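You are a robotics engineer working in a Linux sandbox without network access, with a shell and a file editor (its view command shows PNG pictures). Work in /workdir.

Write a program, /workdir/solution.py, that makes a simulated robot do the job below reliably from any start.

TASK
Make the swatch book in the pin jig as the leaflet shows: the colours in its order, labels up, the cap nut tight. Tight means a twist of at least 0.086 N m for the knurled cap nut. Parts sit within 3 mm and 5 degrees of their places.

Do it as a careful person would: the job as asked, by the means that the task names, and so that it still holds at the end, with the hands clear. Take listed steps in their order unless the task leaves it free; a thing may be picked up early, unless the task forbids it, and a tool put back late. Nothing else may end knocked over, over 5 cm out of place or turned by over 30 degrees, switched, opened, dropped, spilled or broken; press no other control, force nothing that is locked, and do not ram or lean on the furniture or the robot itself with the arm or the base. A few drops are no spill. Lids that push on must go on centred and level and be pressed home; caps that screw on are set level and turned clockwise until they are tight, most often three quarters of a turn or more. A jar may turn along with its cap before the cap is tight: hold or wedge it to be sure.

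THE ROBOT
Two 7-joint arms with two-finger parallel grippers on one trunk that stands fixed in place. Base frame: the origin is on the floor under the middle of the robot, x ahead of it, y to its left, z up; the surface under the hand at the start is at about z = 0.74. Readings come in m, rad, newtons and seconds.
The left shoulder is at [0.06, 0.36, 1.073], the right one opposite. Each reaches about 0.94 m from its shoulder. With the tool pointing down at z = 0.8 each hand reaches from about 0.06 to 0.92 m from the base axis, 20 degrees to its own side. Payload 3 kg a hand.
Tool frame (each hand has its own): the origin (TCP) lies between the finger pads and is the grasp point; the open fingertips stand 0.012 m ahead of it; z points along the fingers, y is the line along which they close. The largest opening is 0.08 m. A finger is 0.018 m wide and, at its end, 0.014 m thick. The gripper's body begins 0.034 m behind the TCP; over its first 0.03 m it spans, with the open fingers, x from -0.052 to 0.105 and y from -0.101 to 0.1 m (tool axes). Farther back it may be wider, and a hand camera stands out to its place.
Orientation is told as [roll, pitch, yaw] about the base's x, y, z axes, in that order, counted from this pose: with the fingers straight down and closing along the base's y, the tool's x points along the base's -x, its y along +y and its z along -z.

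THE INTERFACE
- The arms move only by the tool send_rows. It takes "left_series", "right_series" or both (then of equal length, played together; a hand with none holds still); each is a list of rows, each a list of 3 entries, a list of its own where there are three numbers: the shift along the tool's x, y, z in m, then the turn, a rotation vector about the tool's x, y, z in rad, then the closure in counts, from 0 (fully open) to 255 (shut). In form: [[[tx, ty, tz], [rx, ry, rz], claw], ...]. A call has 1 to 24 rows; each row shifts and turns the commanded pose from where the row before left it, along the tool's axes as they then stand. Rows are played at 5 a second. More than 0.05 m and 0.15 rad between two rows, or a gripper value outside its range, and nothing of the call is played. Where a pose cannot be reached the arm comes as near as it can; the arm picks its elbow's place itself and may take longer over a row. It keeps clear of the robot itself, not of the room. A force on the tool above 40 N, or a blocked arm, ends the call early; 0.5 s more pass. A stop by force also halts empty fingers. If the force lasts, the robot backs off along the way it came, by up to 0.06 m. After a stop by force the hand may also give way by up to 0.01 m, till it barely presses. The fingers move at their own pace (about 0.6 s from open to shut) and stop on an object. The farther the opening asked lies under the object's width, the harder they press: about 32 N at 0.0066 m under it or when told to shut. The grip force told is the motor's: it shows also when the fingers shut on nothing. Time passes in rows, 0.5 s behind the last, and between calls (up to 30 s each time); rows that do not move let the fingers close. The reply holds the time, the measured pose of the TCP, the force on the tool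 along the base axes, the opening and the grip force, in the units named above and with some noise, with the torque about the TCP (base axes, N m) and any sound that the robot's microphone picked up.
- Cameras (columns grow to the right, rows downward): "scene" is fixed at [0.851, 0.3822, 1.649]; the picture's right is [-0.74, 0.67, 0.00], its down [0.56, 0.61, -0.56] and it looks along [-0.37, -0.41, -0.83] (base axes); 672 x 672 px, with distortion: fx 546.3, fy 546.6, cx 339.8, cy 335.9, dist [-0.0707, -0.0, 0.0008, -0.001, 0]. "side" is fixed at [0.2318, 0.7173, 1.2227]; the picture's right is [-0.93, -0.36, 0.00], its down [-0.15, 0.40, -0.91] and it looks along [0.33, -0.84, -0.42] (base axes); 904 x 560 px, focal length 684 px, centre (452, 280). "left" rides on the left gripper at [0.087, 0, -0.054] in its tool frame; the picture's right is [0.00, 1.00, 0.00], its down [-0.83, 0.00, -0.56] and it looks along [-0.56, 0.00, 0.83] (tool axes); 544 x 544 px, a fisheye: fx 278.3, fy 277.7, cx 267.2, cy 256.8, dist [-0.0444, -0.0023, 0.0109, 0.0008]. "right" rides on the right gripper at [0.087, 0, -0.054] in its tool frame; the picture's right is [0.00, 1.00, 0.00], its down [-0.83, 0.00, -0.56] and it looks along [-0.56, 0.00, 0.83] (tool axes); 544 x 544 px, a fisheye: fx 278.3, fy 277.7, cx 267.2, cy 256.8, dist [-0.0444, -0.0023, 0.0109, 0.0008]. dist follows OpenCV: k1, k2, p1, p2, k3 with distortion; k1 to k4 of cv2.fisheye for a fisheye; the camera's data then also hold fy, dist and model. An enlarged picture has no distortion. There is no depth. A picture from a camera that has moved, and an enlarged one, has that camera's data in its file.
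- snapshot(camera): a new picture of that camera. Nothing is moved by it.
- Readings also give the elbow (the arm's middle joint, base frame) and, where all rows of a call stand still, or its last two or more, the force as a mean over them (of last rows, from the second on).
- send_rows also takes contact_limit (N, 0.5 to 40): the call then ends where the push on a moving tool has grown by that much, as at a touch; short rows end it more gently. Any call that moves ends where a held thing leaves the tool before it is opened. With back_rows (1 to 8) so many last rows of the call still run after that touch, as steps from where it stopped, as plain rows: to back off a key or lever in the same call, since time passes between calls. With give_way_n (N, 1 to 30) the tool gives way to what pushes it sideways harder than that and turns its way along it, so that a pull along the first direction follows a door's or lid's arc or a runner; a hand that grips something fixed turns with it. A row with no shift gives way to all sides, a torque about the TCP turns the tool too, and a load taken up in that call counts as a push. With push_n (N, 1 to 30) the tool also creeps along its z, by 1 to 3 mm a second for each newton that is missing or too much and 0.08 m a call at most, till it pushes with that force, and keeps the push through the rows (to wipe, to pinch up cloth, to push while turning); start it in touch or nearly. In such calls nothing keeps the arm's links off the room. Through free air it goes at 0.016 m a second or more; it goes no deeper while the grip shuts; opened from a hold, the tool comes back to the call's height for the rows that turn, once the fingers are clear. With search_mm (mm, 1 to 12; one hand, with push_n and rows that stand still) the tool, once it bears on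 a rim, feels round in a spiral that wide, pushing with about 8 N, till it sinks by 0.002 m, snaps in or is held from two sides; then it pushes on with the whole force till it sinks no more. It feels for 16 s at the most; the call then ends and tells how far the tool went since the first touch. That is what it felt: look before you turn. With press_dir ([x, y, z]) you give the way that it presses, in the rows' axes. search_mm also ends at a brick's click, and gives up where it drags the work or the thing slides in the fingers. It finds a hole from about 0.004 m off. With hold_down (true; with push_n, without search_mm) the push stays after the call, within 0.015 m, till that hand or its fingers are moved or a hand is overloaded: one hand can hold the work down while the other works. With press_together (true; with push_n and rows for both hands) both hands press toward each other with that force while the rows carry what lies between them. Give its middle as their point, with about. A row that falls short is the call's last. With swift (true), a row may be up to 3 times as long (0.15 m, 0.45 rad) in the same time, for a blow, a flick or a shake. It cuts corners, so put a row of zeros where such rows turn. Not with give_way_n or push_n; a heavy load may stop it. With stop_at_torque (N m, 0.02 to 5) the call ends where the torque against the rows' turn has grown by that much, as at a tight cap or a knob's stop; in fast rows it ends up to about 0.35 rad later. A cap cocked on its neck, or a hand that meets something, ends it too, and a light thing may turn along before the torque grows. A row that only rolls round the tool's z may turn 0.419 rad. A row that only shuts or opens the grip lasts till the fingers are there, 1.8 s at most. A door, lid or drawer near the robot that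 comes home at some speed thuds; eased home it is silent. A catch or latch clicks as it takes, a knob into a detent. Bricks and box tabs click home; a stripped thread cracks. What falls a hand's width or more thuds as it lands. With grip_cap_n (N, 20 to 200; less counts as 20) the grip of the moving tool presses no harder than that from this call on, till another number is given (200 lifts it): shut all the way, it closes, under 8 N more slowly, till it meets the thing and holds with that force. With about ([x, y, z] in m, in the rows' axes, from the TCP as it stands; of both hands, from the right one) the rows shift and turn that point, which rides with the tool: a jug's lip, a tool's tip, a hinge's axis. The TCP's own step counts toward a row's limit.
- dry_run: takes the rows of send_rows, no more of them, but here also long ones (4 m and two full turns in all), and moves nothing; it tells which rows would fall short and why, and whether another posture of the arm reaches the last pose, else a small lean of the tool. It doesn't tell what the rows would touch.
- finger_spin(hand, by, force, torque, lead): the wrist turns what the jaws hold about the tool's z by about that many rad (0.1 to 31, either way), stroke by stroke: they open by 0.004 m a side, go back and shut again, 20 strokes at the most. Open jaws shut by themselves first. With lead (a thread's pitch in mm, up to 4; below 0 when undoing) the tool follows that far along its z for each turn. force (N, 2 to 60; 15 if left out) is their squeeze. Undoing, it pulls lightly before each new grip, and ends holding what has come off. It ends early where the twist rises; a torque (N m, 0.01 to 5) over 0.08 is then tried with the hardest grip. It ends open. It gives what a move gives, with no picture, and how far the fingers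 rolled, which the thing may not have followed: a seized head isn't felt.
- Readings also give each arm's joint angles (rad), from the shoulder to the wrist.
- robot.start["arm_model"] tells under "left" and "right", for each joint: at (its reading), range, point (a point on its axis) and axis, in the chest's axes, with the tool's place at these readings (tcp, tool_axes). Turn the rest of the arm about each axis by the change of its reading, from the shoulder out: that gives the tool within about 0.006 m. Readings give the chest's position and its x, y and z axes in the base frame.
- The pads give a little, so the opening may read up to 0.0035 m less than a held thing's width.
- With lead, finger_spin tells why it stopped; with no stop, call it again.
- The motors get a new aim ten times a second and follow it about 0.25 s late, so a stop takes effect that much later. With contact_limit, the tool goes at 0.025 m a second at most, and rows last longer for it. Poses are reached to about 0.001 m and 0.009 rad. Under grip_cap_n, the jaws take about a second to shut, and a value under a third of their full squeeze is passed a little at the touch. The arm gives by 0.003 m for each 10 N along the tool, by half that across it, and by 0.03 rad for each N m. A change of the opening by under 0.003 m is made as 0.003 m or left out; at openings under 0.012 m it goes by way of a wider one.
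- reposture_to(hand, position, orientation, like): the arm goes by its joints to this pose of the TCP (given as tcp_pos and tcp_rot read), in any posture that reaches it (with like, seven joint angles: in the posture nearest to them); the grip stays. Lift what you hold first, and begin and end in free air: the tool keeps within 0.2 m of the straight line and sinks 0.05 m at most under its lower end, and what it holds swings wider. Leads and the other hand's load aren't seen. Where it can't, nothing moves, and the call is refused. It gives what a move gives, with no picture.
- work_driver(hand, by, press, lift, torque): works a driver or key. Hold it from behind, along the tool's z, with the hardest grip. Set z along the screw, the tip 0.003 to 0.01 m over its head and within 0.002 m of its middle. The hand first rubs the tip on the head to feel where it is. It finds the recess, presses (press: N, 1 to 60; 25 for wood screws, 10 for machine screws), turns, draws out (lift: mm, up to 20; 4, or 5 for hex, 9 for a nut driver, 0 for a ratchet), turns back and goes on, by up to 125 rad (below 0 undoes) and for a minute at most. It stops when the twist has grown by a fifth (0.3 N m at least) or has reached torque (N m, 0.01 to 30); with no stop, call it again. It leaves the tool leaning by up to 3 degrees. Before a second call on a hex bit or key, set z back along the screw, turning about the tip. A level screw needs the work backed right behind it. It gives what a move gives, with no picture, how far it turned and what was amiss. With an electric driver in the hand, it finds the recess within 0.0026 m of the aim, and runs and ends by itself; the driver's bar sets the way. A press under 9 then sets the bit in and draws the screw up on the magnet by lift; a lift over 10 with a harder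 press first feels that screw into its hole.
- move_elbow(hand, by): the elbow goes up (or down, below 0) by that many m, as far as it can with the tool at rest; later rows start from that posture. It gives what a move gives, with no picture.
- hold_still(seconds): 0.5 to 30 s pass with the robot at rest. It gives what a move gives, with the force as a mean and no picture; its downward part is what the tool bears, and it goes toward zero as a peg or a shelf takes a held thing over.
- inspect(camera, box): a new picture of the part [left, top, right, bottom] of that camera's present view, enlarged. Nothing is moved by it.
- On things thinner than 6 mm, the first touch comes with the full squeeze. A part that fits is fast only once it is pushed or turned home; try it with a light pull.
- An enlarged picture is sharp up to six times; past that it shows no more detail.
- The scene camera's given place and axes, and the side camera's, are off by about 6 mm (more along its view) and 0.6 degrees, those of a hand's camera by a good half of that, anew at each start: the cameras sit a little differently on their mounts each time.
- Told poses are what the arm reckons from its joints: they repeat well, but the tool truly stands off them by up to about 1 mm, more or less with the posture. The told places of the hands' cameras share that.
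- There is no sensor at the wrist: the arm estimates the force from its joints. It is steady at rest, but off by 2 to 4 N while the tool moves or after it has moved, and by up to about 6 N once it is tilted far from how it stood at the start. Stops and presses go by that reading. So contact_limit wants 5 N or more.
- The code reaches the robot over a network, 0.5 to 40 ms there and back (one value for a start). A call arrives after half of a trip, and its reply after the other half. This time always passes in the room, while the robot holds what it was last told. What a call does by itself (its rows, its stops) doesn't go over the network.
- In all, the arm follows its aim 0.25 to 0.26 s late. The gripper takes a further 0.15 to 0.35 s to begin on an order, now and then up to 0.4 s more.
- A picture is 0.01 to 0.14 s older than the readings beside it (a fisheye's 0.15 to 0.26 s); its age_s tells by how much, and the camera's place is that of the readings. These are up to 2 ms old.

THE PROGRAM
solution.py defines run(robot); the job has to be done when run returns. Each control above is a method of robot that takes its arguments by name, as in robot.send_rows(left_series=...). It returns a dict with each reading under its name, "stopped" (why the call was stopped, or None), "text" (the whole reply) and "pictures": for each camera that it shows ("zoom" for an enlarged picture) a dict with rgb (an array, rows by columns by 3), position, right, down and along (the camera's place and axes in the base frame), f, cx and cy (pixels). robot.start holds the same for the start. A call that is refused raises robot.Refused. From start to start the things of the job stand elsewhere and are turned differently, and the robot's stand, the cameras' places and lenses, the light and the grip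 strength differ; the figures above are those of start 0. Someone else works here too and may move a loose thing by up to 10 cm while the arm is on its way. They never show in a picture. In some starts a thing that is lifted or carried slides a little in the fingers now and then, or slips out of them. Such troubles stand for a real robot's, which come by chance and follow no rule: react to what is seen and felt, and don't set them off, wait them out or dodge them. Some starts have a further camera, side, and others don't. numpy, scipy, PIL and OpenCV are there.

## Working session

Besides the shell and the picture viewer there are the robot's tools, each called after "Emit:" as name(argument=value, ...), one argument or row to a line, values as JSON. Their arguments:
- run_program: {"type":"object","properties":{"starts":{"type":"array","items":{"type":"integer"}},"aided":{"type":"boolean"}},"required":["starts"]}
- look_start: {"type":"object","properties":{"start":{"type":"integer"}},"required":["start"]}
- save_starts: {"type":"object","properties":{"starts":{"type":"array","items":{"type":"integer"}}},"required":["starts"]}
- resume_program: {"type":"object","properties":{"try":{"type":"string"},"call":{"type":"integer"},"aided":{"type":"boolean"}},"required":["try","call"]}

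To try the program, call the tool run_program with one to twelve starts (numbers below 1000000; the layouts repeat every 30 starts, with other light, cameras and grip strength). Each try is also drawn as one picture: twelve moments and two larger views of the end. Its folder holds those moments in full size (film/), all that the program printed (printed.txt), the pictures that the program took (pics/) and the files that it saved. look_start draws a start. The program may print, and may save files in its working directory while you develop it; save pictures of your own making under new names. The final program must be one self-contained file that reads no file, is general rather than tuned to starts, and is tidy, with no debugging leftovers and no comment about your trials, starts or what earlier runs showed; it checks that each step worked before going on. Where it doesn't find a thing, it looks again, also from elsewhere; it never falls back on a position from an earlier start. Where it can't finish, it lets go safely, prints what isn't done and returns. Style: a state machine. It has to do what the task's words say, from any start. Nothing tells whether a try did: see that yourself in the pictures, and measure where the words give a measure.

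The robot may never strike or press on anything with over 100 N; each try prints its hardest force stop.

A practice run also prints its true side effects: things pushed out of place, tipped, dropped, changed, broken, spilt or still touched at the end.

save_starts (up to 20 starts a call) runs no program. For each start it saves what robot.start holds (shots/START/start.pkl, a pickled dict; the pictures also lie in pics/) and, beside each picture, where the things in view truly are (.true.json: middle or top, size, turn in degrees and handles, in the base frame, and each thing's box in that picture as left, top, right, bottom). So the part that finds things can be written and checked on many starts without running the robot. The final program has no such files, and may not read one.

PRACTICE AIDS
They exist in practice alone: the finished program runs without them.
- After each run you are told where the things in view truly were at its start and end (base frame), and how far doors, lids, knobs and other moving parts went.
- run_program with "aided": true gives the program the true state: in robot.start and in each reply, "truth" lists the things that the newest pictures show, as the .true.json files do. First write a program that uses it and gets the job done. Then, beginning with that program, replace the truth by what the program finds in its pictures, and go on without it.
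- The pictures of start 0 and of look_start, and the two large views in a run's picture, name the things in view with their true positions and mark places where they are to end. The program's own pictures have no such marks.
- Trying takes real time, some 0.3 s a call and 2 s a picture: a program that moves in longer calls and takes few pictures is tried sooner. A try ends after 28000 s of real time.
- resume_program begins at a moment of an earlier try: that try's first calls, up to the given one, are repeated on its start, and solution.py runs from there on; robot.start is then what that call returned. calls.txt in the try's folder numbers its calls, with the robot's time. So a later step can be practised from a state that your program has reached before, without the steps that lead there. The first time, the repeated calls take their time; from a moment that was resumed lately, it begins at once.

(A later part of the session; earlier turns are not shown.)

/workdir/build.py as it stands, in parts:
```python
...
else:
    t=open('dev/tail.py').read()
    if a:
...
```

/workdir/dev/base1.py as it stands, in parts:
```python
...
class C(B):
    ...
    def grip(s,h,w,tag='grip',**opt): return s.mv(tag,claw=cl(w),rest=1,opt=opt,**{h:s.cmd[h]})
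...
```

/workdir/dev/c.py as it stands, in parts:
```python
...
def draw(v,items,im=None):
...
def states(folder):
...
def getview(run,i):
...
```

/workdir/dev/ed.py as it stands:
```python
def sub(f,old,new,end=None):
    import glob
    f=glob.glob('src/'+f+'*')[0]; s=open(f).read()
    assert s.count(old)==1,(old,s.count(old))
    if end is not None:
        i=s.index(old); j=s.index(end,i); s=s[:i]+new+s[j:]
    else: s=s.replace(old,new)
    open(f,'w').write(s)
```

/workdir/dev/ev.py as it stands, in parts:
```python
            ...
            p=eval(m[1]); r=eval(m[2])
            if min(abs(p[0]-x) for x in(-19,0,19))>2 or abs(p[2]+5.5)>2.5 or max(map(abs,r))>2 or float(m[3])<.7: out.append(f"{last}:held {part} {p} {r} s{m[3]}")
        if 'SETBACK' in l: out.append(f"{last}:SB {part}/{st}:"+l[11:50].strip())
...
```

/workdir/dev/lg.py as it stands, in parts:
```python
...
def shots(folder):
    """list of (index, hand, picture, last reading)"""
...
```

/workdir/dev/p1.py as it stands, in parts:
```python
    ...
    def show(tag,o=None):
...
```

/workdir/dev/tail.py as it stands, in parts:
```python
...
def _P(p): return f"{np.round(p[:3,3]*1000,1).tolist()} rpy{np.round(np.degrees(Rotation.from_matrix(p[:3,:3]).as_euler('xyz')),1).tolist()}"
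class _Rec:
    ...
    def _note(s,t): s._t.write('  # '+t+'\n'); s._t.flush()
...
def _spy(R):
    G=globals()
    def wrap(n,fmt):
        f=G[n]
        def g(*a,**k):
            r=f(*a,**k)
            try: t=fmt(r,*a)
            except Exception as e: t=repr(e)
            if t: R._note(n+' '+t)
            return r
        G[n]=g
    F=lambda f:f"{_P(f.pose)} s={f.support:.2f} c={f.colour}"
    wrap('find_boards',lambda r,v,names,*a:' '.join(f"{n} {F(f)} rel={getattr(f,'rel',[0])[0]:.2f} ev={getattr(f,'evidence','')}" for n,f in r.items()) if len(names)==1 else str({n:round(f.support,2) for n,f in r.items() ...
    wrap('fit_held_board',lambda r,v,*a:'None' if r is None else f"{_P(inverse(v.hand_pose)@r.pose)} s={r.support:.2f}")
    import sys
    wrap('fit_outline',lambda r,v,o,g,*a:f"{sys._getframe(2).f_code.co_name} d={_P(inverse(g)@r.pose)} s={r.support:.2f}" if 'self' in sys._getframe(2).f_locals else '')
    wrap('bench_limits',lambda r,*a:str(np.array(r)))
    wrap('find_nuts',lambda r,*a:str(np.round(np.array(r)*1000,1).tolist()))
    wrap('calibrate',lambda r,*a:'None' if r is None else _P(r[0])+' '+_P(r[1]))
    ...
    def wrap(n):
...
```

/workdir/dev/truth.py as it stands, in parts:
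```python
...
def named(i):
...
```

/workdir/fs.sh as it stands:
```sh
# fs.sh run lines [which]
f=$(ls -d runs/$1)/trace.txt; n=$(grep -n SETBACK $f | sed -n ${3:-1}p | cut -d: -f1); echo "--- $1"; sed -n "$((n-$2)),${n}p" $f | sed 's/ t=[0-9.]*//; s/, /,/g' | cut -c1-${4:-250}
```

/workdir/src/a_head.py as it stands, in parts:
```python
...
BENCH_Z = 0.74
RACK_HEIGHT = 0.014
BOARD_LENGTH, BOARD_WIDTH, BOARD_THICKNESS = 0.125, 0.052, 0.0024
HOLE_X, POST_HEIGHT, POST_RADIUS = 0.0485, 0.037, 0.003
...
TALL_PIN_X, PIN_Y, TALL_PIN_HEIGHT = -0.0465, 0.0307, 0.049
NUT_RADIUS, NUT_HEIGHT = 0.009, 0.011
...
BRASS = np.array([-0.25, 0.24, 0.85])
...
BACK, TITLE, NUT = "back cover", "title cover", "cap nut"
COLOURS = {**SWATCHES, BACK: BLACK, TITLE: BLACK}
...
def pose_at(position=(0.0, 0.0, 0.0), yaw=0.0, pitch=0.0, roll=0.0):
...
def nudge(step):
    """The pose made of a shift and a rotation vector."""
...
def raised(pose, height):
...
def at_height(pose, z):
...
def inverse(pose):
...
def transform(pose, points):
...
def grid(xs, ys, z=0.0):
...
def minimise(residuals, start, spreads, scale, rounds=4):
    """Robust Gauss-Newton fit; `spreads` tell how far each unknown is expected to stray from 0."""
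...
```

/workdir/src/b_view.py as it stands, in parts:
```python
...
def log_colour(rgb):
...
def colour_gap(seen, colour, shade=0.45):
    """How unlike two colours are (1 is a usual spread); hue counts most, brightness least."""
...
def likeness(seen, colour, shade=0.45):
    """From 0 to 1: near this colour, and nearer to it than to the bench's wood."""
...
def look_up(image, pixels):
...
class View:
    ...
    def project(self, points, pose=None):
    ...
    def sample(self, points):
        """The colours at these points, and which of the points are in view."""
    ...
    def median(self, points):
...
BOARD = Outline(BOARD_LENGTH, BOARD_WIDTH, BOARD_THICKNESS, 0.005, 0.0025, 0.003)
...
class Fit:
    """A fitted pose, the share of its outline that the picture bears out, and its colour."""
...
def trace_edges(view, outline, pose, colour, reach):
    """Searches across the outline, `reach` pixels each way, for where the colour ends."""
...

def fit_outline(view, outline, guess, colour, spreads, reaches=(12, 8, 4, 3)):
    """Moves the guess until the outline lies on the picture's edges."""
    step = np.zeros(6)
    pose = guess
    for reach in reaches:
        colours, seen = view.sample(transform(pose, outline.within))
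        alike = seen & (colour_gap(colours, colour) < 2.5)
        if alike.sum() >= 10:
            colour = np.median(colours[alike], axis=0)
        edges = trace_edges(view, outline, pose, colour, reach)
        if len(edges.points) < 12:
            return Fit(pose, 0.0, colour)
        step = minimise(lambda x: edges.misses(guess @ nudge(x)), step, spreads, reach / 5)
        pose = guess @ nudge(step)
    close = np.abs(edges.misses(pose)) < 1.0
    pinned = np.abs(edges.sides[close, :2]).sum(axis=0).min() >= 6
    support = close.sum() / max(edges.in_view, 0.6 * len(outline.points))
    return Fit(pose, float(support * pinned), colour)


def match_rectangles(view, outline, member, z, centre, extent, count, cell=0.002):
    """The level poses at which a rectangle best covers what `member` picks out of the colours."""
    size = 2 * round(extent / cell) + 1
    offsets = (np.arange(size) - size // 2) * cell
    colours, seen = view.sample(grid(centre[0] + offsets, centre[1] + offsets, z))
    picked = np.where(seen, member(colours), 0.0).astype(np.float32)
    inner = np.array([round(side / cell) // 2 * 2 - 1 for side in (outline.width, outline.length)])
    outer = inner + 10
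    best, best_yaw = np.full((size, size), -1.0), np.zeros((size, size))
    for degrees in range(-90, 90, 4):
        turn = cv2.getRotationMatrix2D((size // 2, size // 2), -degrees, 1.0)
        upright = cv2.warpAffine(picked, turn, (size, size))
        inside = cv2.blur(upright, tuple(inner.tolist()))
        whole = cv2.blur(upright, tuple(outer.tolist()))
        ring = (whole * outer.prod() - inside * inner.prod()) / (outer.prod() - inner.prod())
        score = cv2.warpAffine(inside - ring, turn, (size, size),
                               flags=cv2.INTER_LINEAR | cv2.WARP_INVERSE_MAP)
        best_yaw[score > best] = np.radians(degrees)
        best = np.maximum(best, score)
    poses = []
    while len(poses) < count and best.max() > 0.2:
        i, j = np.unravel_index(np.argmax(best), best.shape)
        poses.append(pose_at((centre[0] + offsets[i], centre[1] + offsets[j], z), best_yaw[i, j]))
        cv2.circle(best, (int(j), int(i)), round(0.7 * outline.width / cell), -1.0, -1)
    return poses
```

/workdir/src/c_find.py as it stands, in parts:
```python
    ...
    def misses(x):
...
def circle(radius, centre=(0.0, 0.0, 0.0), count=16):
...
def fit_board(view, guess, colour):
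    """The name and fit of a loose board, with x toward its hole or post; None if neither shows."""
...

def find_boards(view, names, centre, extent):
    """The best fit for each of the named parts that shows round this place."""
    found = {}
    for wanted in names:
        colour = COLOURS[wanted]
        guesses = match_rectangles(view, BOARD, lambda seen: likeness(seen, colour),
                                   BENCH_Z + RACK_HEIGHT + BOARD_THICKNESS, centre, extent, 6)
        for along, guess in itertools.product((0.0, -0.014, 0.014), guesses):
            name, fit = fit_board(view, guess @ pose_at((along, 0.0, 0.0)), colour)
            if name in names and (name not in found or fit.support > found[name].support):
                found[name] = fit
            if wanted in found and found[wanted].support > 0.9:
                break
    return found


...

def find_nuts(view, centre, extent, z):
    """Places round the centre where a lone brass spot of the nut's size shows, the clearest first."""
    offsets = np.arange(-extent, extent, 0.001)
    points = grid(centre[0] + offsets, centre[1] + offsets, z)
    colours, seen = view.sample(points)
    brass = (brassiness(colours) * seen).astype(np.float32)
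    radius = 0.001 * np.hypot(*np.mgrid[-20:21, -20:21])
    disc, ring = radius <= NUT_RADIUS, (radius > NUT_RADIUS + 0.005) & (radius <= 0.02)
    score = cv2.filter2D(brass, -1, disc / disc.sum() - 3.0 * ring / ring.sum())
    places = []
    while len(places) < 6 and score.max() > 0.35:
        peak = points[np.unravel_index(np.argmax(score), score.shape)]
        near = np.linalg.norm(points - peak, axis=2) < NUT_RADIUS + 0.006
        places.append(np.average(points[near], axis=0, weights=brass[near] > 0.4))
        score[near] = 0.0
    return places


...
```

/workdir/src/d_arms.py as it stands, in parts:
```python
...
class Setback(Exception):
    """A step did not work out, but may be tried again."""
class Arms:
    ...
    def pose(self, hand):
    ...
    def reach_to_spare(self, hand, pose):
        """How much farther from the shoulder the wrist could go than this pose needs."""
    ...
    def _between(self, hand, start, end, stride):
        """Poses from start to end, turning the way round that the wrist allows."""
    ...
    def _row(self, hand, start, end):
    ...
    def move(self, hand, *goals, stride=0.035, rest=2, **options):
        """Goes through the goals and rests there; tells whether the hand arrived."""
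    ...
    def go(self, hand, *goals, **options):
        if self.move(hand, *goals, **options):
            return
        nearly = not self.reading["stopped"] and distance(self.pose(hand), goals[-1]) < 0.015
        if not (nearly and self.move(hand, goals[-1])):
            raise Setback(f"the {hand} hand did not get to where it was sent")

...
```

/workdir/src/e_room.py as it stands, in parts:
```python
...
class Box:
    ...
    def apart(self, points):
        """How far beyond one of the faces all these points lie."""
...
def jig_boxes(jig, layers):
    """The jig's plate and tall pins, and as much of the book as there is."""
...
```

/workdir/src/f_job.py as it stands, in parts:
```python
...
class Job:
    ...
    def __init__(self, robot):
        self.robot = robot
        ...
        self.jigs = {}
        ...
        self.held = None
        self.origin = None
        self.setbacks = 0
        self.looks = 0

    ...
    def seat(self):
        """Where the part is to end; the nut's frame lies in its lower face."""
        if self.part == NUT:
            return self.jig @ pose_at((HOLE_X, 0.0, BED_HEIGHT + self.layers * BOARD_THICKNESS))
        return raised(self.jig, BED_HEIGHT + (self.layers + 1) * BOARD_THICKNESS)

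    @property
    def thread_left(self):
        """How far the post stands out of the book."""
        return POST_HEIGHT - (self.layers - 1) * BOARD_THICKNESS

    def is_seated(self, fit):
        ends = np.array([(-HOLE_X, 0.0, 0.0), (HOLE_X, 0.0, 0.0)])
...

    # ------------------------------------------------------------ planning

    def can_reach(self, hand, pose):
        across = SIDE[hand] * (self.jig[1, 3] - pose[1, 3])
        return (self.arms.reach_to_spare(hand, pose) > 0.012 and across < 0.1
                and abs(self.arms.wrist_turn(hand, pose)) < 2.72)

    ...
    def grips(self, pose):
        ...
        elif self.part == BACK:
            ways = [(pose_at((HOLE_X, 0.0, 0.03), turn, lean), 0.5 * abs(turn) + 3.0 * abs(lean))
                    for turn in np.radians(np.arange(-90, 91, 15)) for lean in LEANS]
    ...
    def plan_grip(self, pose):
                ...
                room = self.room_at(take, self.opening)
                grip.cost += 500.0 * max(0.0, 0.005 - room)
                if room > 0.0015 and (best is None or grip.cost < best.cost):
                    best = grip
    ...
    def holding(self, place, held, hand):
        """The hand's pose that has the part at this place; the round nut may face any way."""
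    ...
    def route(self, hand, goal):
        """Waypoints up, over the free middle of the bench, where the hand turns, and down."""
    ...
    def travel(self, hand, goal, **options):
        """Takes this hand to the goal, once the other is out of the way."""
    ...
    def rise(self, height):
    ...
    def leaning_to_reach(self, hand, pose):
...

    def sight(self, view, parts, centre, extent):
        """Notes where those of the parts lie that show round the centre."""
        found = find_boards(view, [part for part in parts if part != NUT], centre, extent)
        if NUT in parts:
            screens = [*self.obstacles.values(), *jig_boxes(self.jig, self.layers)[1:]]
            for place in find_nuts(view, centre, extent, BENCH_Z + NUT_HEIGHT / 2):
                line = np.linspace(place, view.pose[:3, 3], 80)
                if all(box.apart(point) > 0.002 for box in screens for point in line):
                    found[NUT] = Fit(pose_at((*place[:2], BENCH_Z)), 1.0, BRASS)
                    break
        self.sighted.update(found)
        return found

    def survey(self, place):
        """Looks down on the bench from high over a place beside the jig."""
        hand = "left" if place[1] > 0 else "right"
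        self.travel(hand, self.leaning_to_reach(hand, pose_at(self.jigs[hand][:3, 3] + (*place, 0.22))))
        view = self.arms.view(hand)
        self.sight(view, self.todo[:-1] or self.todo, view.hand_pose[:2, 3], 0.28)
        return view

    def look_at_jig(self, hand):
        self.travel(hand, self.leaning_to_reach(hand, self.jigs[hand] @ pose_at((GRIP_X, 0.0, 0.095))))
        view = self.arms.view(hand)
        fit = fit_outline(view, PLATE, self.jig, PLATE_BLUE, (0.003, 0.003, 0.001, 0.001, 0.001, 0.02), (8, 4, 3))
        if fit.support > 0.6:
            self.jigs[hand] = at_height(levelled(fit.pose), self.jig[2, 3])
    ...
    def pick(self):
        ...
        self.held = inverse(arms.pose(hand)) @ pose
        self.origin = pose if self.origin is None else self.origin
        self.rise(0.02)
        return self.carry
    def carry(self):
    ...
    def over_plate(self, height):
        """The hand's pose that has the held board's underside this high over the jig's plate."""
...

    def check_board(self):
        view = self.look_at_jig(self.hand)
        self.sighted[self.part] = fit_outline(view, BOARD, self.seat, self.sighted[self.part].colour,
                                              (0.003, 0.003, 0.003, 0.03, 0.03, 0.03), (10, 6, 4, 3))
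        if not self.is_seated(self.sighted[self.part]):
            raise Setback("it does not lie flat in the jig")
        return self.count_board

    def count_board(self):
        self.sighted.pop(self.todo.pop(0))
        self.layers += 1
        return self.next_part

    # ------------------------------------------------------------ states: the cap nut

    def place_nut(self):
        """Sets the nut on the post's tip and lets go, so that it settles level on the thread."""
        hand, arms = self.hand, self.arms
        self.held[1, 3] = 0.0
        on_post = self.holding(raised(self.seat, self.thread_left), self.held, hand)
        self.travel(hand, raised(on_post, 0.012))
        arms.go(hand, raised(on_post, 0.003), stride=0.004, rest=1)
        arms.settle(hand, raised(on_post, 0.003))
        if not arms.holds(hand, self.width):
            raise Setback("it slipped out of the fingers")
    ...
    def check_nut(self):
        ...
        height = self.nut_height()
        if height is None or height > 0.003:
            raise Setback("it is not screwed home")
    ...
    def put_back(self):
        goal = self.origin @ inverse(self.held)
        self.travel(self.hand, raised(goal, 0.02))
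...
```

```bash
cd /workdir; sed -i 's/if min(abs(p\[0\]-x) for x in(-19,0,19))>2 or abs(p\[2\]+5.5)>2.5 or max(map(abs,r))>2 or/if min(abs(p[0]-x) for x in(-19,0,19))>3 or abs(r[1])>9 or max(abs(r[0]),abs(r[2]))>3 or/' dev/ev.py; python dev/ev.py 018; sh fs.sh 018_start59 14 2 230; sh fs.sh 018_start39 20 1 200 | sed 's/ q=.*\]//'
```

```text
39 245:SB orange/check_board:it does not lie flat in the jig | 274:SB orange/approach:it does not stay where it was seen | 302:SB orange/approach:it does not stay where it was seen | 330:SB orange/approach:it does not stay where it was seen
43 28:odd back z760.7 [-4.6,1.0,0.1] s0.83 | 30:odd back z760.2 [-4.7,0.9,0.3] s0.82 | 314:SB cap/slide:there is no room to grip it | 320:SB cap/slide:there is no room to grip it | 326:SB cap/slide:there is no room to grip it | 332:SB cap/slide:there is no room to grip it
44 
46 144:SLIP [525.6,-19.6,820.4] | 144:SB teal/align:the left hand did not get to where it | 150:odd teal z756.4 [-0.1,-11.5,-0.8] s0.99 | 193:held yellow [-16.4,0.0,-10.9] [0.4,-11.6,-0.4] s1.00 | 260:SLIP [625.4,164.2,822.1] | 260:SB white/align:the left hand did not get to where it
47 135:held blue [-20.0,0.6,-12.8] [0.9,-11.3,-0.2] s0.98 | 310:SB cap/screw_down:it is not on the post | 329:SB cap/search:it was not found | 349:SB cap/search:it was not found | 369:SB cap/search:it was not found
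51 110:SLIP [715.2,143.7,784.1] | 110:SB purple/align:the left hand did not get to where it
52 133:held blue [-1.3,0.0,-4.3] [-0.2,12.7,0.0] s0.99 | 150:held teal [16.5,0.3,-11.3] [-0.1,12.5,-0.1] s0.99
59 33:SLIP [659.3,-223.7,846.6] | 33:SB back/align:the right hand did not get to where it | 45:SB back/align:it does not show between the fingers | 45:SB back/align:it does not show between the fingers | 57:SB back/align:it does not show between the fingers | 57:SB back/align:it does not show between the fingers | 59:SB back/align:it does not show between the fingers | 59:SB back/align:it does not show between the fingers
--- 018_start59
  # == approach ['back cover']
38 send r  p=[644.1,-242.2,856.6] r=[0.0,-0.012,0.976] w=0.0201 g=0.1 F=[0.3,1.9,1.0] q=[-0.2,0.5,0.4,2.0,-0.3,0.7,-0.6]
39 snap r 
  # find_boards back cover [616.3,-280.7,758.6] rpy[-0.6,-0.1,55.2] s=0.96 c=[-0.414 -0.015 -0.032] rel=0.00 ev=[ 1.    0.    0.07 -0.03]
  # == pick ['back cover']
40 send r  p=[644.1,-240.4,812.4] r=[0.002,0.0,0.96] w=0.0201 g=0.1 F=[1.9,1.0,1.4] q=[-0.2,0.6,0.4,2.0,-0.3,0.6,-0.5]
41 send r {'contact_limit': 7} p=[644.5,-241.2,788.8] r=[0.002,0.0,0.96] w=0.0201 g=0.1 F=[0.8,1.8,0.7] q=[-0.1,0.6,0.3,2.0,-0.4,0.6,-0.5]
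42 send r {'grip_cap_n': 30} p=[644.5,-241.2,788.8] r=[0.002,-0.002,0.96] w=0.005 g=36.4 F=[1.0,1.7,0.7] q=[-0.1,0.6,0.3,2.0,-0.4,0.6,-0.5]
43 send r  p=[644.5,-240.9,808.3] r=[0.002,0.0,0.96] w=0.005 g=35.6 F=[0.2,1.4,0.0] q=[-0.2,0.6,0.3,2.0,-0.3,0.6,-0.5]
  # == carry ['back cover']
  # == align ['back cover']
44 send r  p=[725.7,-120.2,842.0] r=[0.002,0.0,-0.005] w=0.005 g=35.9 F=[-0.6,0.7,0.7] q=[0.2,0.8,0.2,1.5,-0.2,0.8,0.5]
45 snap r 
  # fit_held_board None
  # SETBACK it does not show between the fingers
--- 018_start39
234 send l {'grip_cap_n': 20} p=[438.3,162.5,760.3] r=[-0.002,0.0,-0.012] w=0.0512 g=16.4 F=[-0.2,-2.6,0.9]
235 send l  p=[439.2,162.0,780.2] r=[-0.002,0.0,-0.012] w=0.0512 g=16.6 F=[0.1,-1.1,0.5]
  # == carry ['orange']
  # == align ['orange']
236 send l  p=[547.0,-119.8,814.6] r=[-0.003,0.002,0.005] w=0.0512 g=17.0 F=[-0.3,-0.9,0.6]
237 snap l 
  # fit_held_board [-18.8,0.2,-3.7] rpy[-0.3,0.1,0.1] s=1.00
  # == lower ['orange']
238 send l  p=[546.4,-120.4,805.7] r=[0.003,-0.003,0.005] w=0.0512 g=17.0 F=[-0.1,-1.2,0.9]
239 send l {'contact_limit': 8} p=[546.9,-120.0,797.0] r=[0.003,-0.003,0.005] w=0.0512 g=16.5 F=[0.4,-0.8,-0.1]
240 snap l 
  # fit_held_board [-18.8,0.2,-3.7] rpy[-0.2,0.0,0.1] s=0.99
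241 send l {'contact_limit': 8} p=[547.2,-120.3,796.1] r=[0.009,0.002,0.003] w=0.0512 g=17.0 F=[-0.2,-2.3,-0.1] !! ["stopped in row 3 (left hand): the force on the too
242 send l  p=[547.1,-120.3,796.1] r=[0.007,0.002,0.003] w=0.066 g=0.0 F=[-0.1,-2.4,-0.1]
243 send l  p=[547.1,-119.9,815.8] r=[0.009,0.002,0.003] w=0.066 g=0.0 F=[-0.1,-1.3,-0.1]
  # == check_board ['orange']
244 send l  p=[546.6,-120.0,843.1] r=[-0.003,0.0,0.003] w=0.066 g=0.0 F=[-0.6,-2.0,1.2]
245 snap l 
  # fit_outline look_at_jig d=[-0.2,0.4,0.3] rpy[0.0,-0.0,-0.1] s=0.74
  # fit_outline check_board d=[-0.2,0.0,6.5] rpy[-0.2,-5.3,-0.2] s=0.99
  # SETBACK it does not lie flat in the jig
```

```bash
cd /workdir && sh fs.sh 018_start47 26 1 260 | sed 's/ q=[^ ]*//'; grep -h -E "at_post|fing " runs/018_start{44,52,46,51}/trace.txt | sed "s/{'by.*'torque'://; s/, 'lead.*p=/ p=/; s/ r=.*!!//; s/at the wrist rose to the torque asked for//" | tr '\n' ' '; grep -h -E "bench_limits|find_nuts" runs/018_start43/trace.txt | head -8
```

```text
--- 018_start47
  # find_nuts [[414.5,-487.0,745.5],[482.2,-62.3,745.5],[514.3,-62.5,745.5]]
  # == approach ['cap nut']
296 send r  p=[413.9,-484.3,826.7] r=[0.002,-0.302,-1.569] w=0.0316 g=0.0 F=[3.2,-1.1,0.4]
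297 snap r 
  # find_boards {}
  # find_nuts [[414.8,-485.8,745.5]]
  # == pick ['cap nut']
298 send r  p=[414.0,-482.9,773.8] r=[0.002,-0.302,-1.569] w=0.0316 g=0.0 F=[2.1,-2.2,2.1]
299 send r {'contact_limit': 7} p=[414.2,-483.7,756.2] r=[0.002,-0.302,-1.569] w=0.0316 g=0.1 F=[0.3,0.0,1.0]
300 send r {'grip_cap_n': 30} p=[414.2,-483.7,756.1] r=[0.002,-0.302,-1.569] w=0.0167 g=23.8 F=[0.3,0.0,1.0]
301 send r  p=[414.1,-483.8,775.8] r=[0.002,-0.302,-1.567] w=0.0167 g=24.3 F=[0.6,0.4,-0.2]
  # == carry ['cap nut']
  # == place_nut ['cap nut']
302 send r  p=[575.0,-69.9,824.5] r=[0.002,-0.302,-0.003] w=0.0167 g=24.2 F=[1.7,0.4,1.2]
303 send r  p=[574.6,-70.0,817.0] r=[0.002,-0.302,-0.003] w=0.0167 g=24.3 F=[2.2,0.8,-0.1]
304 send r  p=[573.7,-70.6,815.7] r=[0.002,-0.302,-0.003] w=0.0167 g=24.2 F=[2.2,1.7,0.7]
305 send r  p=[573.0,-69.8,816.8] r=[0.002,-0.302,-0.003] w=0.0167 g=23.6 F=[1.9,0.5,0.4]
306 send r {'contact_limit': 7} p=[573.2,-70.0,813.0] r=[0.002,-0.302,-0.003] w=0.0167 g=23.8 F=[1.4,-1.0,1.3] !! ["stopped in row 8 (right hand): the force on the tool changed by as much as was asked; the commanded pose now l
307 send r  p=[573.2,-70.0,813.0] r=[0.002,-0.302,-0.003] w=0.0319 g=0.1 F=[1.7,-0.6,0.6]
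308 send r  p=[573.2,-70.3,832.6] r=[0.0,-0.3,-0.004] w=0.0319 g=0.1 F=[0.8,0.0,1.9]
  # == screw_down ['cap nut']
309 send r  p=[545.9,-69.5,843.6] r=[-0.003,0.002,0.002] w=0.0319 g=0.0 F=[0.7,-0.8,0.5]
310 snap r 
  # fit_outline look_at_jig d=[0.3,0.3,1.5] rpy[-0.0,-0.0,-0.1] s=0.80
  # find_nuts [[554.5,-73.8,794.7]]
  # at_post [  0.     -5.286 -23.23 ]
  # SETBACK it is not on the post
  # at_post [0.    0.087 6.778] 306 fing r  0.07 p=[625.2,-120.6,808.6] ['fingers rolled: 14.992', 'strokes: 7'] 307 fing r  0.07 p=[626.0,-120.5,807.2] ['fingers rolled: 14.992', 'strokes: 6'] 308 fing r  0.07 p=[626.5,-120.9,806.2] ['fingers rolled: 5.62', 'strokes: 4', 'stopped: the twist '] 313 fing r  0.15 p=[626.0,-121.1,802.7] ['fingers rolled: 2.496', 'strokes: 2'] 319 fing r  0.13 p=[625.9,-120.9,802.7] ['fingers rolled: 0.035', 'strokes: 2', 'stopped: the twist ']   # at_post [ 0.    -0.181  1.955]   # at_post [0.    0.501 6.88 ] 311 fing r  0.07 p=[727.6,-121.0,808.1] ['fingers rolled: 14.312', 'strokes: 10'] 312 fing r  0.07 p=[727.2,-120.0,806.0] ['fingers rolled: 14.992', 'strokes: 8'] 313 fing r  0.07 p=[727.3,-120.7,805.0] ['fingers rolled: 6.144', 'strokes: 4', 'stopped: the twist '] 319 fing r  0.15 p=[726.9,-120.6,803.1] ['fingers rolled: 0.209', 'strokes: 2', 'stopped: the twist ']   # at_post [ 0.    -0.489  2.974]   # at_post [0.    0.248 7.512] 323 fing r  0.07 p=[626.7,-70.7,808.9] ['fingers rolled: 14.992', 'strokes: 7'] 324 fing r  0.07 p=[627.1,-69.6,806.9] ['fingers rolled: 14.992', 'strokes: 6'] 325 fing r  0.07 p=[626.0,-69.1,806.2] ['fingers rolled: 5.445', 'strokes: 4', 'stopped: the twist '] 333 fing r  0.15 p=[625.5,-70.3,802.9] ['fingers rolled: 0.209', 'strokes: 2', 'stopped: the twist ']   # at_post [0.    0.248 1.397]   # at_post [ 0.    -0.054  6.611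] 332 fing r  0.07 p=[677.2,-70.3,806.5] ['fingers rolled: 14.992', 'strokes: 7'] 333 fing r  0.07 p=[676.9,-69.9,805.2] ['fingers rolled: 14.992', 'strokes: 6'] 334 fing r  0.07 p=[677.3,-70.3,804.3] ['fingers rolled: 5.533', 'strokes: 8', 'stopped: the twist '] 340 fing r  0.15 p=[676.9,-70.6,803.2] ['fingers rolled: 0.733', 'strokes: 2', 'stopped: the twist ']   # at_post [ 0.    -0.595  2.133]   # bench_limits [0.402 0.566]
  # bench_limits [  inf 0.448]
  # find_nuts [[901.5, -322.1, 745.5], [632.6, -62.7, 745.5]]
  # find_nuts []
  # find_nuts [[909.7, -322.3, 745.5], [665.3, -30.7, 745.5]]
  # find_nuts []
  # find_nuts [[909.7, -322.8, 745.5], [665.5, -30.9, 745.5]]
  # find_nuts []
```

```bash
cd /workdir && cat > dev/t6.py <<'E'
from c import *
v,st=getview('018_start59',45)
held=st[2][0]['held']; col=st[2][3][BACK]['colour']; print(col)
f=fit_outline(v,BOARD,v.hand_pose@held,col,(0.01, 0.003, 0.005, 0.03, 0.1, 0.05), (24, 14, 8, 4, 3)); print(f.support,f.colour,inverse(v.hand_pose@held)@f.pose)
e=trace_edges(v,BOARD,f.pose,f.colour,3); print(len(e.points),e.in_view,len(BOARD.points),np.abs(e.sides).sum(0))
a=draw(v,[(BOARD,f.pose)])
for p in e.pixels: cv2.circle(a,tuple(np.int32(p)),1,(255,0,255),-1)
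v,st=getview('018_start39',245)
cv2.imwrite('v/a.png',np.hstack([a,draw(v,[])]))
E
python dev/t6.py; grep -h -A4 "== align \['back" runs/01[48]*/trace.txt | grep fit_held | sed 's/.*board//' | tr '\n' ';'
```

```text
[-0.414 -0.015 -0.032]
0.0 [-0.32  -0.003 -0.028] [[ 1.     0.007 -0.    -0.   ]
 [-0.007  1.    -0.     0.   ]
 [ 0.     0.     1.    -0.   ]
 [ 0.     0.     0.     1.   ]]
93 94 130 [ 0. 93.  0.]
 [-54.3, 0.0, -18.1] rpy[0.1, 12.8, -0.3] s=0.96; [-47.1, 12.9, -29.4] rpy[0.1, 0.1, -15.2] s=0.97; [-48.7, 0.2, -29.6] rpy[0.1, 0.5, -0.1] s=0.99; [-41.8, 24.6, -29.4] rpy[0.0, 0.3, -31.1] s=0.99; [-48.1, -0.3, -29.8] rpy[0.3, -0.2, 0.2] s=0.99; [-48.2, 0.8, -30.0] rpy[-0.1, 0.4, -0.5] s=0.98; [-47.8, 0.3, -30.7] rpy[-0.2, -0.2, -0.2] s=0.86; [-48.4, 0.5, -30.2] rpy[0.8, -0.3, -0.3] s=0.85; [-48.5, 0.3, -29.7] rpy[-0.1, -0.4, -0.1] s=0.99; [-46.1, -12.3, -29.8] rpy[-0.1, -0.2, 15.2] s=0.96; [-48.5, 0.0, -29.6] rpy[0.2, -0.0, -0.2] s=0.94; [-47.7, -0.3, -29.8] rpy[1.6, -0.2, -0.2] s=0.97; [-48.7, -0.2, -30.2] rpy[0.2, 0.2, 0.0] s=0.98; None; None; None;
```

View /workdir/v/a.png

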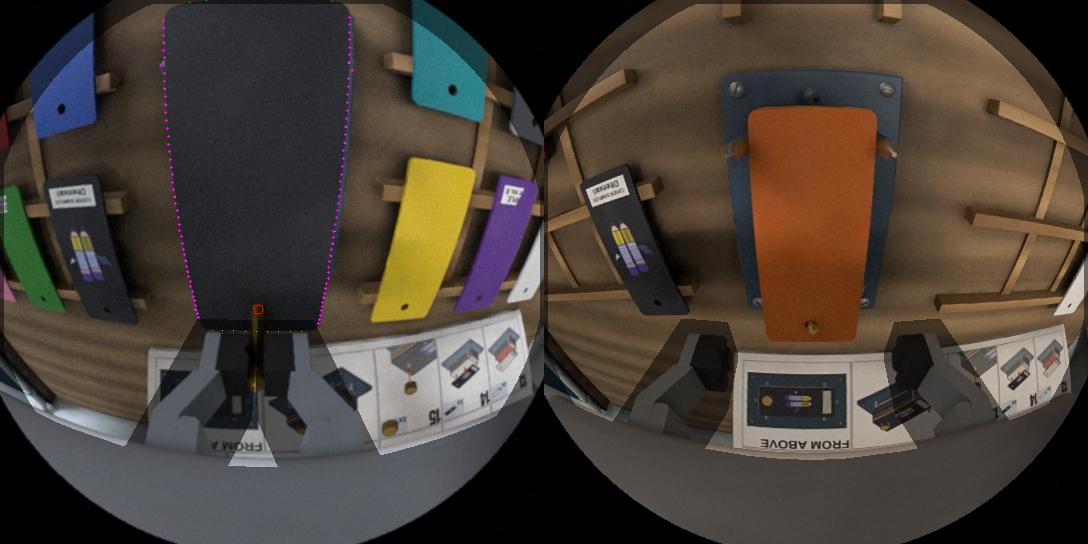

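```bash
cd /workdir && cat > dev/t9.py <<'E'
from c import *
def ch(a,lo,hi): return ''.join('0123456789'[int(np.clip((x-lo)/(hi-lo)*10,0,9))] for x in a)
for s in (1,3,4,5,6):
    run='014_start%d'%s; ST=states('runs/'+run); i0=[x[0] for x in ST if x[1]=='place_nut'][0]
    i=[sh[0] for sh in shots('runs/'+run) if sh[0]>i0][0]; v,st=getview(run,i)
    held=st[2][0]['held'].copy(); held[1,3]=0; c=transform(v.hand_pose@held,(0,0,.0055)); a=v.hand_pose[:3,1]
    up=np.cross(c-v.pose[:3,3],a); up/=np.linalg.norm(up)
    t=np.arange(-.015,.0151,.00033)
    P=c+t[:,None,None]*up+np.linspace(-.003,.003,13)[None,:,None]*a
    col=log_colour(look_up(v.rgb,v.project(P)).mean(1))-v.balance
    print(s,ch(col[:,2],0,1)); print(' ',ch(col[:,1],0,.5))
print(' ',''.join('|' if min(abs(x-e) for e in(-.0097,-.0008,.0091))<.00017 else ' ' for x in t))
E
python dev/t9.py
```

```text
1 76665554322111111124678999999999999999999999999888888888777776665443210000000000000000000000
  33333333333222112345677777777777666666666666655433333333333333333322110000000000001111100000
3 66665554432100124577888888888889999999999877887788888888777777766554311000000000000000000000
  33333322221000124455555555556666666666666543333333333333333333333332211000000000000000000000
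4 65555444322222223468999999999999999999999998778877777777777766654431100000000000000000000000
  33333334433333334567777777777777777777666654444333333334444444433322100000000000000000000000
5 66666554321111222368999999999999999999999887777877777777777777766665432100001111111000000000
  33333333211012333456666666666666666666666544433333333333333334444333321110011122222221100000
6 65666554321111223467888888888888888888888877777777777777777777776655443332221110000000000000
  33333332221122334455555555556656665556655544444444444444444444444443333333332211000000000000
                  |                          |                             |                  
```

```bash
cd /workdir && python - <<'E'
import sys; sys.path.insert(0,'dev')
from ed import sub
sub('b','def fit_outline(','''def fit_outline(view, outline, guess, colour, spreads, reaches=(12, 8, 4, 3), pivot=None):
    """Moves the guess until the outline lies on the picture's edges.

    A thing that turns about a known pivot need not show its ends as well as its sides.
    """
    frame = guess if pivot is None else pivot
    step, pose, offset = np.zeros(6), guess, inverse(frame) @ guess
    for reach in reaches:
        colours, seen = view.sample(transform(pose, outline.within))
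        alike = seen & (colour_gap(colours, colour) < 2.5)
        if alike.sum() >= 10:
            colour = np.median(colours[alike], axis=0)
        edges = trace_edges(view, outline, pose, colour, reach)
        if len(edges.points) < 12:
            return Fit(pose, 0.0, colour)
        step = minimise(lambda x: edges.misses(frame @ nudge(x) @ offset), step, spreads, reach / 5)
        pose = frame @ nudge(step) @ offset
    close = np.abs(edges.misses(pose)) < 1.0
    pinned = pivot is not None or np.abs(edges.sides[close, :2]).sum(axis=0).min() >= 6
    support = close.sum() / max(edges.in_view, 0.6 * len(outline.points))
    return Fit(pose, float(support * pinned), colour)


''','def match_rectangles')
sub('c','def find_boards(','''def board_guesses(view, colour, centre, extent, fallen):
    """Poses at which a board of this colour may lie: level on a rack, or anyhow if it has fallen."""
    heights = (RACK_HEIGHT, 0.0, 0.033, 0.052) if fallen else (RACK_HEIGHT,)
    level = [guess for height in heights
             for guess in match_rectangles(view, BOARD, lambda seen: likeness(seen, colour),
                                           BENCH_Z + height + BOARD_THICKNESS, centre, extent, 3 if fallen else 6)]
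    changes = [pose_at((along, 0.0, 0.0)) for along in (0.0, -0.014, 0.014)]
    if fallen:
        changes += [pose_at(pitch=pitch, roll=roll) for pitch, roll in ((0.35, 0), (-0.35, 0), (0, 0.5), (0, -0.5))]
    return [guess @ change for change in changes for guess in level]


def find_boards(view, names, centre, extent, fallen=False):
    """The best fit for each of the named parts that shows round this place."""
    found = {}
    for wanted in names:
        for guess in board_guesses(view, COLOURS[wanted], centre, extent, fallen):
            name, fit = fit_board(view, guess, COLOURS[wanted])
            if name in names and (name not in found or fit.support > found[name].support):
                found[name] = fit
            if wanted in found and found[wanted].support > 0.9:
                break
    return found


def fit_held_board(view, expected, colour):
    """The board between the fingers, which may have slid or tipped; None if it does not show."""
    best = None
    for slide, tip in itertools.product((0.0, -0.008, 0.008), (0.0, -0.15, 0.15, -0.3, 0.3)):
        pivot = view.hand_pose @ pose_at((slide, 0.0, 0.0), pitch=tip)
        fit = fit_outline(view, BOARD, pivot @ expected, colour, (0.002, 0.002, 0.004, 0.03, 0.1, 0.05),
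                          (24, 14, 8, 4, 3), pivot)
        if best is None or fit.support > best.support + 0.03:
            best = fit
        if best.support > 0.85:
            break
    return best if best.support > 0.55 else None


def held_nut_edges(view, held):
    """Where the nut between the fingers begins and ends, measured across the line of sight."""
    centre, across = transform(view.hand_pose @ held, (0.0, 0.0, NUT_HEIGHT / 2)), view.hand_pose[:3, 1]
    up = np.cross(centre - view.pose[:3, 3], across)
    offsets = np.arange(0.0, 0.015, 0.0002)
    edges = []
    for way in (-up, up):
        line = centre + np.outer(offsets, way / np.linalg.norm(way))
        band = line[:, None] + np.outer(np.linspace(-0.003, 0.003, 13), across)
        colours = log_colour(look_up(view.rgb, view.project(band)).mean(axis=1)) - view.balance
        edges.append(offsets[np.argmax(colours[:, 2] < 0.7 * np.median(colours[:35, 2]))])
    return np.array(edges)


''','def find_nuts')
sub('f','    def sight(self','''    def sight(self, view, parts, centre, extent):
        """Notes where the parts lie that show round the centre; tells whether the next one does."""
        found = find_boards(view, [part for part in parts if part != NUT], centre, extent)
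        if self.part == NUT:
            found = {NUT: Fit(pose, 1.0, BRASS) for pose in self.nut_poses(view, centre, extent)[:1]}
        elif self.part not in found or found[self.part].support < 0.8:
            for fit in find_boards(view, [self.part], centre, extent, fallen=True).values():
                found[self.part] = max(found.get(self.part, fit), fit, key=lambda fit: fit.support)
        self.sighted.update(found)
        return self.part in found

    def nut_poses(self, view, centre, extent):
        """Where the nut may lie: on the bench or, once it has been carried, on the jig or the book."""
        plate, book, *pins = jig_boxes(self.jig, self.layers)
        bench = Box(np.eye(4), (0.0, 2.0), (-2.0, 2.0), (0.0, BENCH_Z))
        poses = []
        for ground in (bench,) if self.origin is None else (bench, book, plate):
            z = ground.corners[:, 2].max()
            for place in find_nuts(view, centre, extent, z + NUT_HEIGHT / 2):
                hidden = any(box.apart(point) < 0.002 for box in (*self.obstacles.values(), plate, book, *pins)
                             for point in np.linspace(place, view.pose[:3, 3], 80))
                if not hidden and ground.apart((*place[:2], z)) < 0.001:
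                    poses.append(pose_at((*place[:2], z)))
        return poses

''','    def survey')
sub('f','''    def is_seated(self, fit):''','''    def is_seated(self, fit, height=0.005):
        ends = np.array([(-HOLE_X, 0.0, 0.0), (HOLE_X, 0.0, 0.0)])
        miss = np.abs(transform(inverse(self.seat) @ fit.pose, ends) - ends).max(axis=0)
        return fit.support > 0.55 and miss[:2].max() < 0.0028 and miss[2] < height

''','    # ------------------------------------------------------------ planning')
sub('f','''    def check_board(self):''','''    def check_board(self):
        for presses_left in (2, 1, 0):
            view = self.look_at_jig(self.hand)
            fits = [fit_outline(view, BOARD, self.seat @ pose_at((0.0, 0.0, 0.06 * slope), pitch=-slope),
                                self.sighted[self.part].colour, (0.003, 0.003, 0.003, 0.03, 0.03, 0.03))
                    for slope in (0.0, 0.1, 0.2)]
            fit = self.sighted[self.part] = max(fits, key=lambda fit: round(fit.support, 1))
            if self.is_seated(fit):
                return self.count_board
            if not presses_left or not self.is_seated(fit, height=POST_HEIGHT):
                raise Setback("it does not lie flat in the jig")
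            self.press_down(fit.pose)

    def press_down(self, pose):
        """Frees a board that has jammed on the post, with a fingertip at each side of it."""
        hand, arms = self.hand, self.arms
        fingertips = self.seat @ pose_at((HOLE_X, 0.0, 0.012))
        arms.jaws[hand] = 0.016
        self.travel(hand, self.leaning_to_reach(hand, at_height(fingertips, transform(pose, (HOLE_X, 0.0, 0.02))[2])))
        arms.move(hand, at_height(arms.aim[hand], fingertips[2, 3]), stride=0.002, contact_limit=10)
        self.rise(0.02)

''','    def count_board')
sub('f','''                if room > 0.0015 and''','''                if room > (-0.003 if self.part in (BACK, NUT) else 0.0015) and''')
sub('f','''                grip.cost += 500.0 * max(0.0, 0.005 - room)
''','''                spare = min(self.arms.reach_to_spare(grip.hand, stop) for stop in (take, put))
                grip.cost += 500.0 * max(0.0, 0.005 - room) + 100.0 * max(0.0, 0.014 - spare)
''')
sub('f','reach_to_spare(hand, pose) > 0.012','reach_to_spare(hand, pose) > 0.005')
sub('f','pose_at((HOLE_X, 0.0, 0.03), turn, lean), 0.5','pose_at((HOLE_X, 0.0, 0.03), turn, lean) @ pose_at((-0.002, 0.0, 0.0)),\n                     0.5')
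sub('f','''        self.origin = pose if self.origin is None else self.origin
''','''        if self.part == NUT:
            self.held[1, 3] = 0.0
            self.nut_edges = held_nut_edges(arms.view(hand), self.held)
            self.origin = self.seat @ pose_at((-0.03, 0.0, 0.0))
        elif self.origin is None:
            self.origin = pose
''')
sub('f','''        self.held[1, 3] = 0.0
        on_post''','''        on_post''')
sub('f','''        self.travel(hand, raised(on_post, 0.012))
''','''        self.travel(hand, raised(on_post, 0.012))
        if np.abs(held_nut_edges(arms.view(hand), self.held) - self.nut_edges).max() > 0.0009 + 0.0002 * self.looks:
            return self.put_back
''')
sub('f','goal = self.origin @ inverse(self.held)','goal = self.holding(self.origin, self.held, self.hand)')
sub('f','''        self.origin = None
        self.setbacks = 0''','''        self.nut_edges = None
        self.origin = None
        self.setbacks = 0''')
sub('f','height > 0.003:','height > 0.0048:')
sub('d','''        nearly = not''','''        if "left the tool" in (self.reading["stopped"] or ""):
            raise Setback("it slipped out of the fingers")
        nearly = not''')
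s=open('dev/tail.py').read().replace("    wrap('bench_limits'","    wrap('held_nut_edges',lambda r,*a:str(r*1000))\n    wrap('bench_limits'"); open('dev/tail.py','w').write(s)
E
cat > dev/t6.py <<'E'
from c import *
v,st=getview('018_start59',45)
f=fit_held_board(v,st[2][0]['held'],st[2][3][BACK]['colour']); print(f.support,(inverse(v.hand_pose)@f.pose)[:3,3])
for s,i in ((47,310),):
  v,st=getview('018_start%d'%s,i); print(find_nuts(v,(.53,-.07),.1,.7955))
for s in (43,44,46,47,51,52):
    run='018_start%d'%s; ST=states('runs/'+run); i0=[x[0] for x in ST if x[2][0]['todo']==[NUT]][0]
    v,st=getview(run,i0); J=st[2][0]['jigs']['right']
    print(s,v.median(transform(J,grid(np.linspace(-.021,-.013,5),np.linspace(-.008,.008,9),.041))),[(p-J[:3,3]).round(3) for p in find_nuts(v,J[:2,3],.1,.7955)],end=' nut:')
    i=[sh[0] for sh in shots('runs/'+run) if sh[0]>i0]; 
    for k in i[:3]:
        v,st=getview(run,k); m=v.median(transform(pose_at((*named(s%30)['nut']['centre'][:2],.751)),circle(.005))); print(m,end='')
    print()
E
python dev/t6.py; python dev/t5.py | grep -E "^(1|13|14|17|22|9|26) " | sed 's/gre.*cap/cap/'
```

```text
0.9574468085106383 [-0.049  0.001 -0.03 ]
[array([ 0.554, -0.074,  0.796]), array([ 0.511, -0.07 ,  0.796])]
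43 [0.378 0.076 0.333] [array([-0.016, -0.002,  0.048])] nut:[-0.082  0.163  0.649][-0.035  0.171  0.563][-0.088  0.175  0.729]
44 [0.33  0.074 0.439] [array([-0.025, -0.042,  0.048]), array([-0.017, -0.001,  0.048])] nut:[-0.084  0.171  0.565][0.057 0.186 0.775][-0.136  0.167  0.259]
46 [0.232 0.056 0.561] [array([-0.017, -0.002,  0.048])] nut:[-0.07   0.147  0.722][-0.372  0.138  0.759]None
47 [0.456 0.089 0.57 ] [array([-0.017, -0.001,  0.048])] nut:[-0.097  0.192  0.79 ][-0.532  0.178  0.728]None
51 [0.249 0.071 0.381] [array([-0.017, -0.001,  0.047])] nut:[-0.363  0.175  0.681][-0.456  0.18   0.777][-0.17   0.17   0.273]
52 [0.303 0.07  0.502] [array([-0.017, -0.001,  0.047])] nut:[0.052 0.138 0.666][-0.275  0.145  0.779]None
1 bac:l,x47,z30,p-13,r38 cap:r,x-0,z14,p-6,y-90,r8 
9 ow cap:r,x-0,z16,p-17,y90,r10 
13 ow cap:r,x-4,z16,p26,y-165,r5 
14 ow cap:r,x0,z16,p17,y-90,r5 
17 ow cap:r,x-0,z16,p-17,y-90,r8 
22 cap:r,x-0,z14,p-6,y-90,r4 
26 cap:r,x-0,z16,p-17,y-90,r12 
```

```bash
cd /workdir && python - <<'E'
import sys; sys.path.insert(0,'dev')
from ed import sub
sub('c','''        places.append(np.average(points[near], axis=0, weights=brass[near] > 0.4))
''','''        spot = near & (brass > 0.4)
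        # Printed yellow is greener than brass.
        if colours[spot, 1].mean() > BRASS[1] / 2:
            places.append(points[spot].mean(axis=0))
''')
E
cat > dev/p_drop.py <<'E'

def _patch(job,R):
    import zlib
    rng=np.random.default_rng(zlib.crc32(R.start['pictures']['left']['rgb'].tobytes())); done=set(); carry=job.carry
    def c():
        if job.part in done: return carry()
        done.add(job.part); a=job.arms; h=job.hand
        goal=raised(job.holding(raised(job.seat,job.thread_left),job.held,h),.012) if job.part==NUT else job.over_plate(TALL_PIN_HEIGHT+.012)
        P=[a.aim[h]]
        for g in job.route(h,goal): P+=a._between(h,P[-1],g,.03)
        k=int(rng.integers(max(2,len(P)-9),len(P)+1)); P=(P+[P[-1]])[:k+1]
        rows=[a._row(h,x,y) for x,y in zip(P,P[1:])]
        for r in rows[-3:]: r[2]=round(255*(1-(job.width+.004)/.08))
        if len(rows)>24: R.send_rows(**{h+'_series':rows[:-24]})
        a.reading=R.send_rows(**{h+'_series':rows[-24:]}); a.aim[h]=a.pose(h); a.jaws[h]=job.width+.004
        R.hold_still(seconds=1)
        R._note('DROP '+job.part+' at '+_P(inverse(job.jig)@a.pose(h)))
        raise Setback('dropped')
    job.carry=c
E
python dev/t6.py | cut -c1-90; python build.py +dev/p_drop.py
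```

```text
0.9574468085106383 [-0.049  0.001 -0.03 ]
[array([ 0.554, -0.074,  0.796])]
43 [0.378 0.076 0.333] [] nut:[-0.082  0.163  0.649][-0.035  0.171  0.563][-0.088  0.175  
44 [0.33  0.074 0.439] [array([-0.025, -0.042,  0.048])] nut:[-0.084  0.171  0.565][0.057 
46 [0.232 0.056 0.561] [] nut:[-0.07   0.147  0.722][-0.372  0.138  0.759]None
47 [0.456 0.089 0.57 ] [] nut:[-0.097  0.192  0.79 ][-0.532  0.178  0.728]None
51 [0.249 0.071 0.381] [] nut:[-0.363  0.175  0.681][-0.456  0.18   0.777][-0.17   0.17   
52 [0.303 0.07  0.502] [] nut:[0.052 0.138 0.666][-0.275  0.145  0.779]None
```

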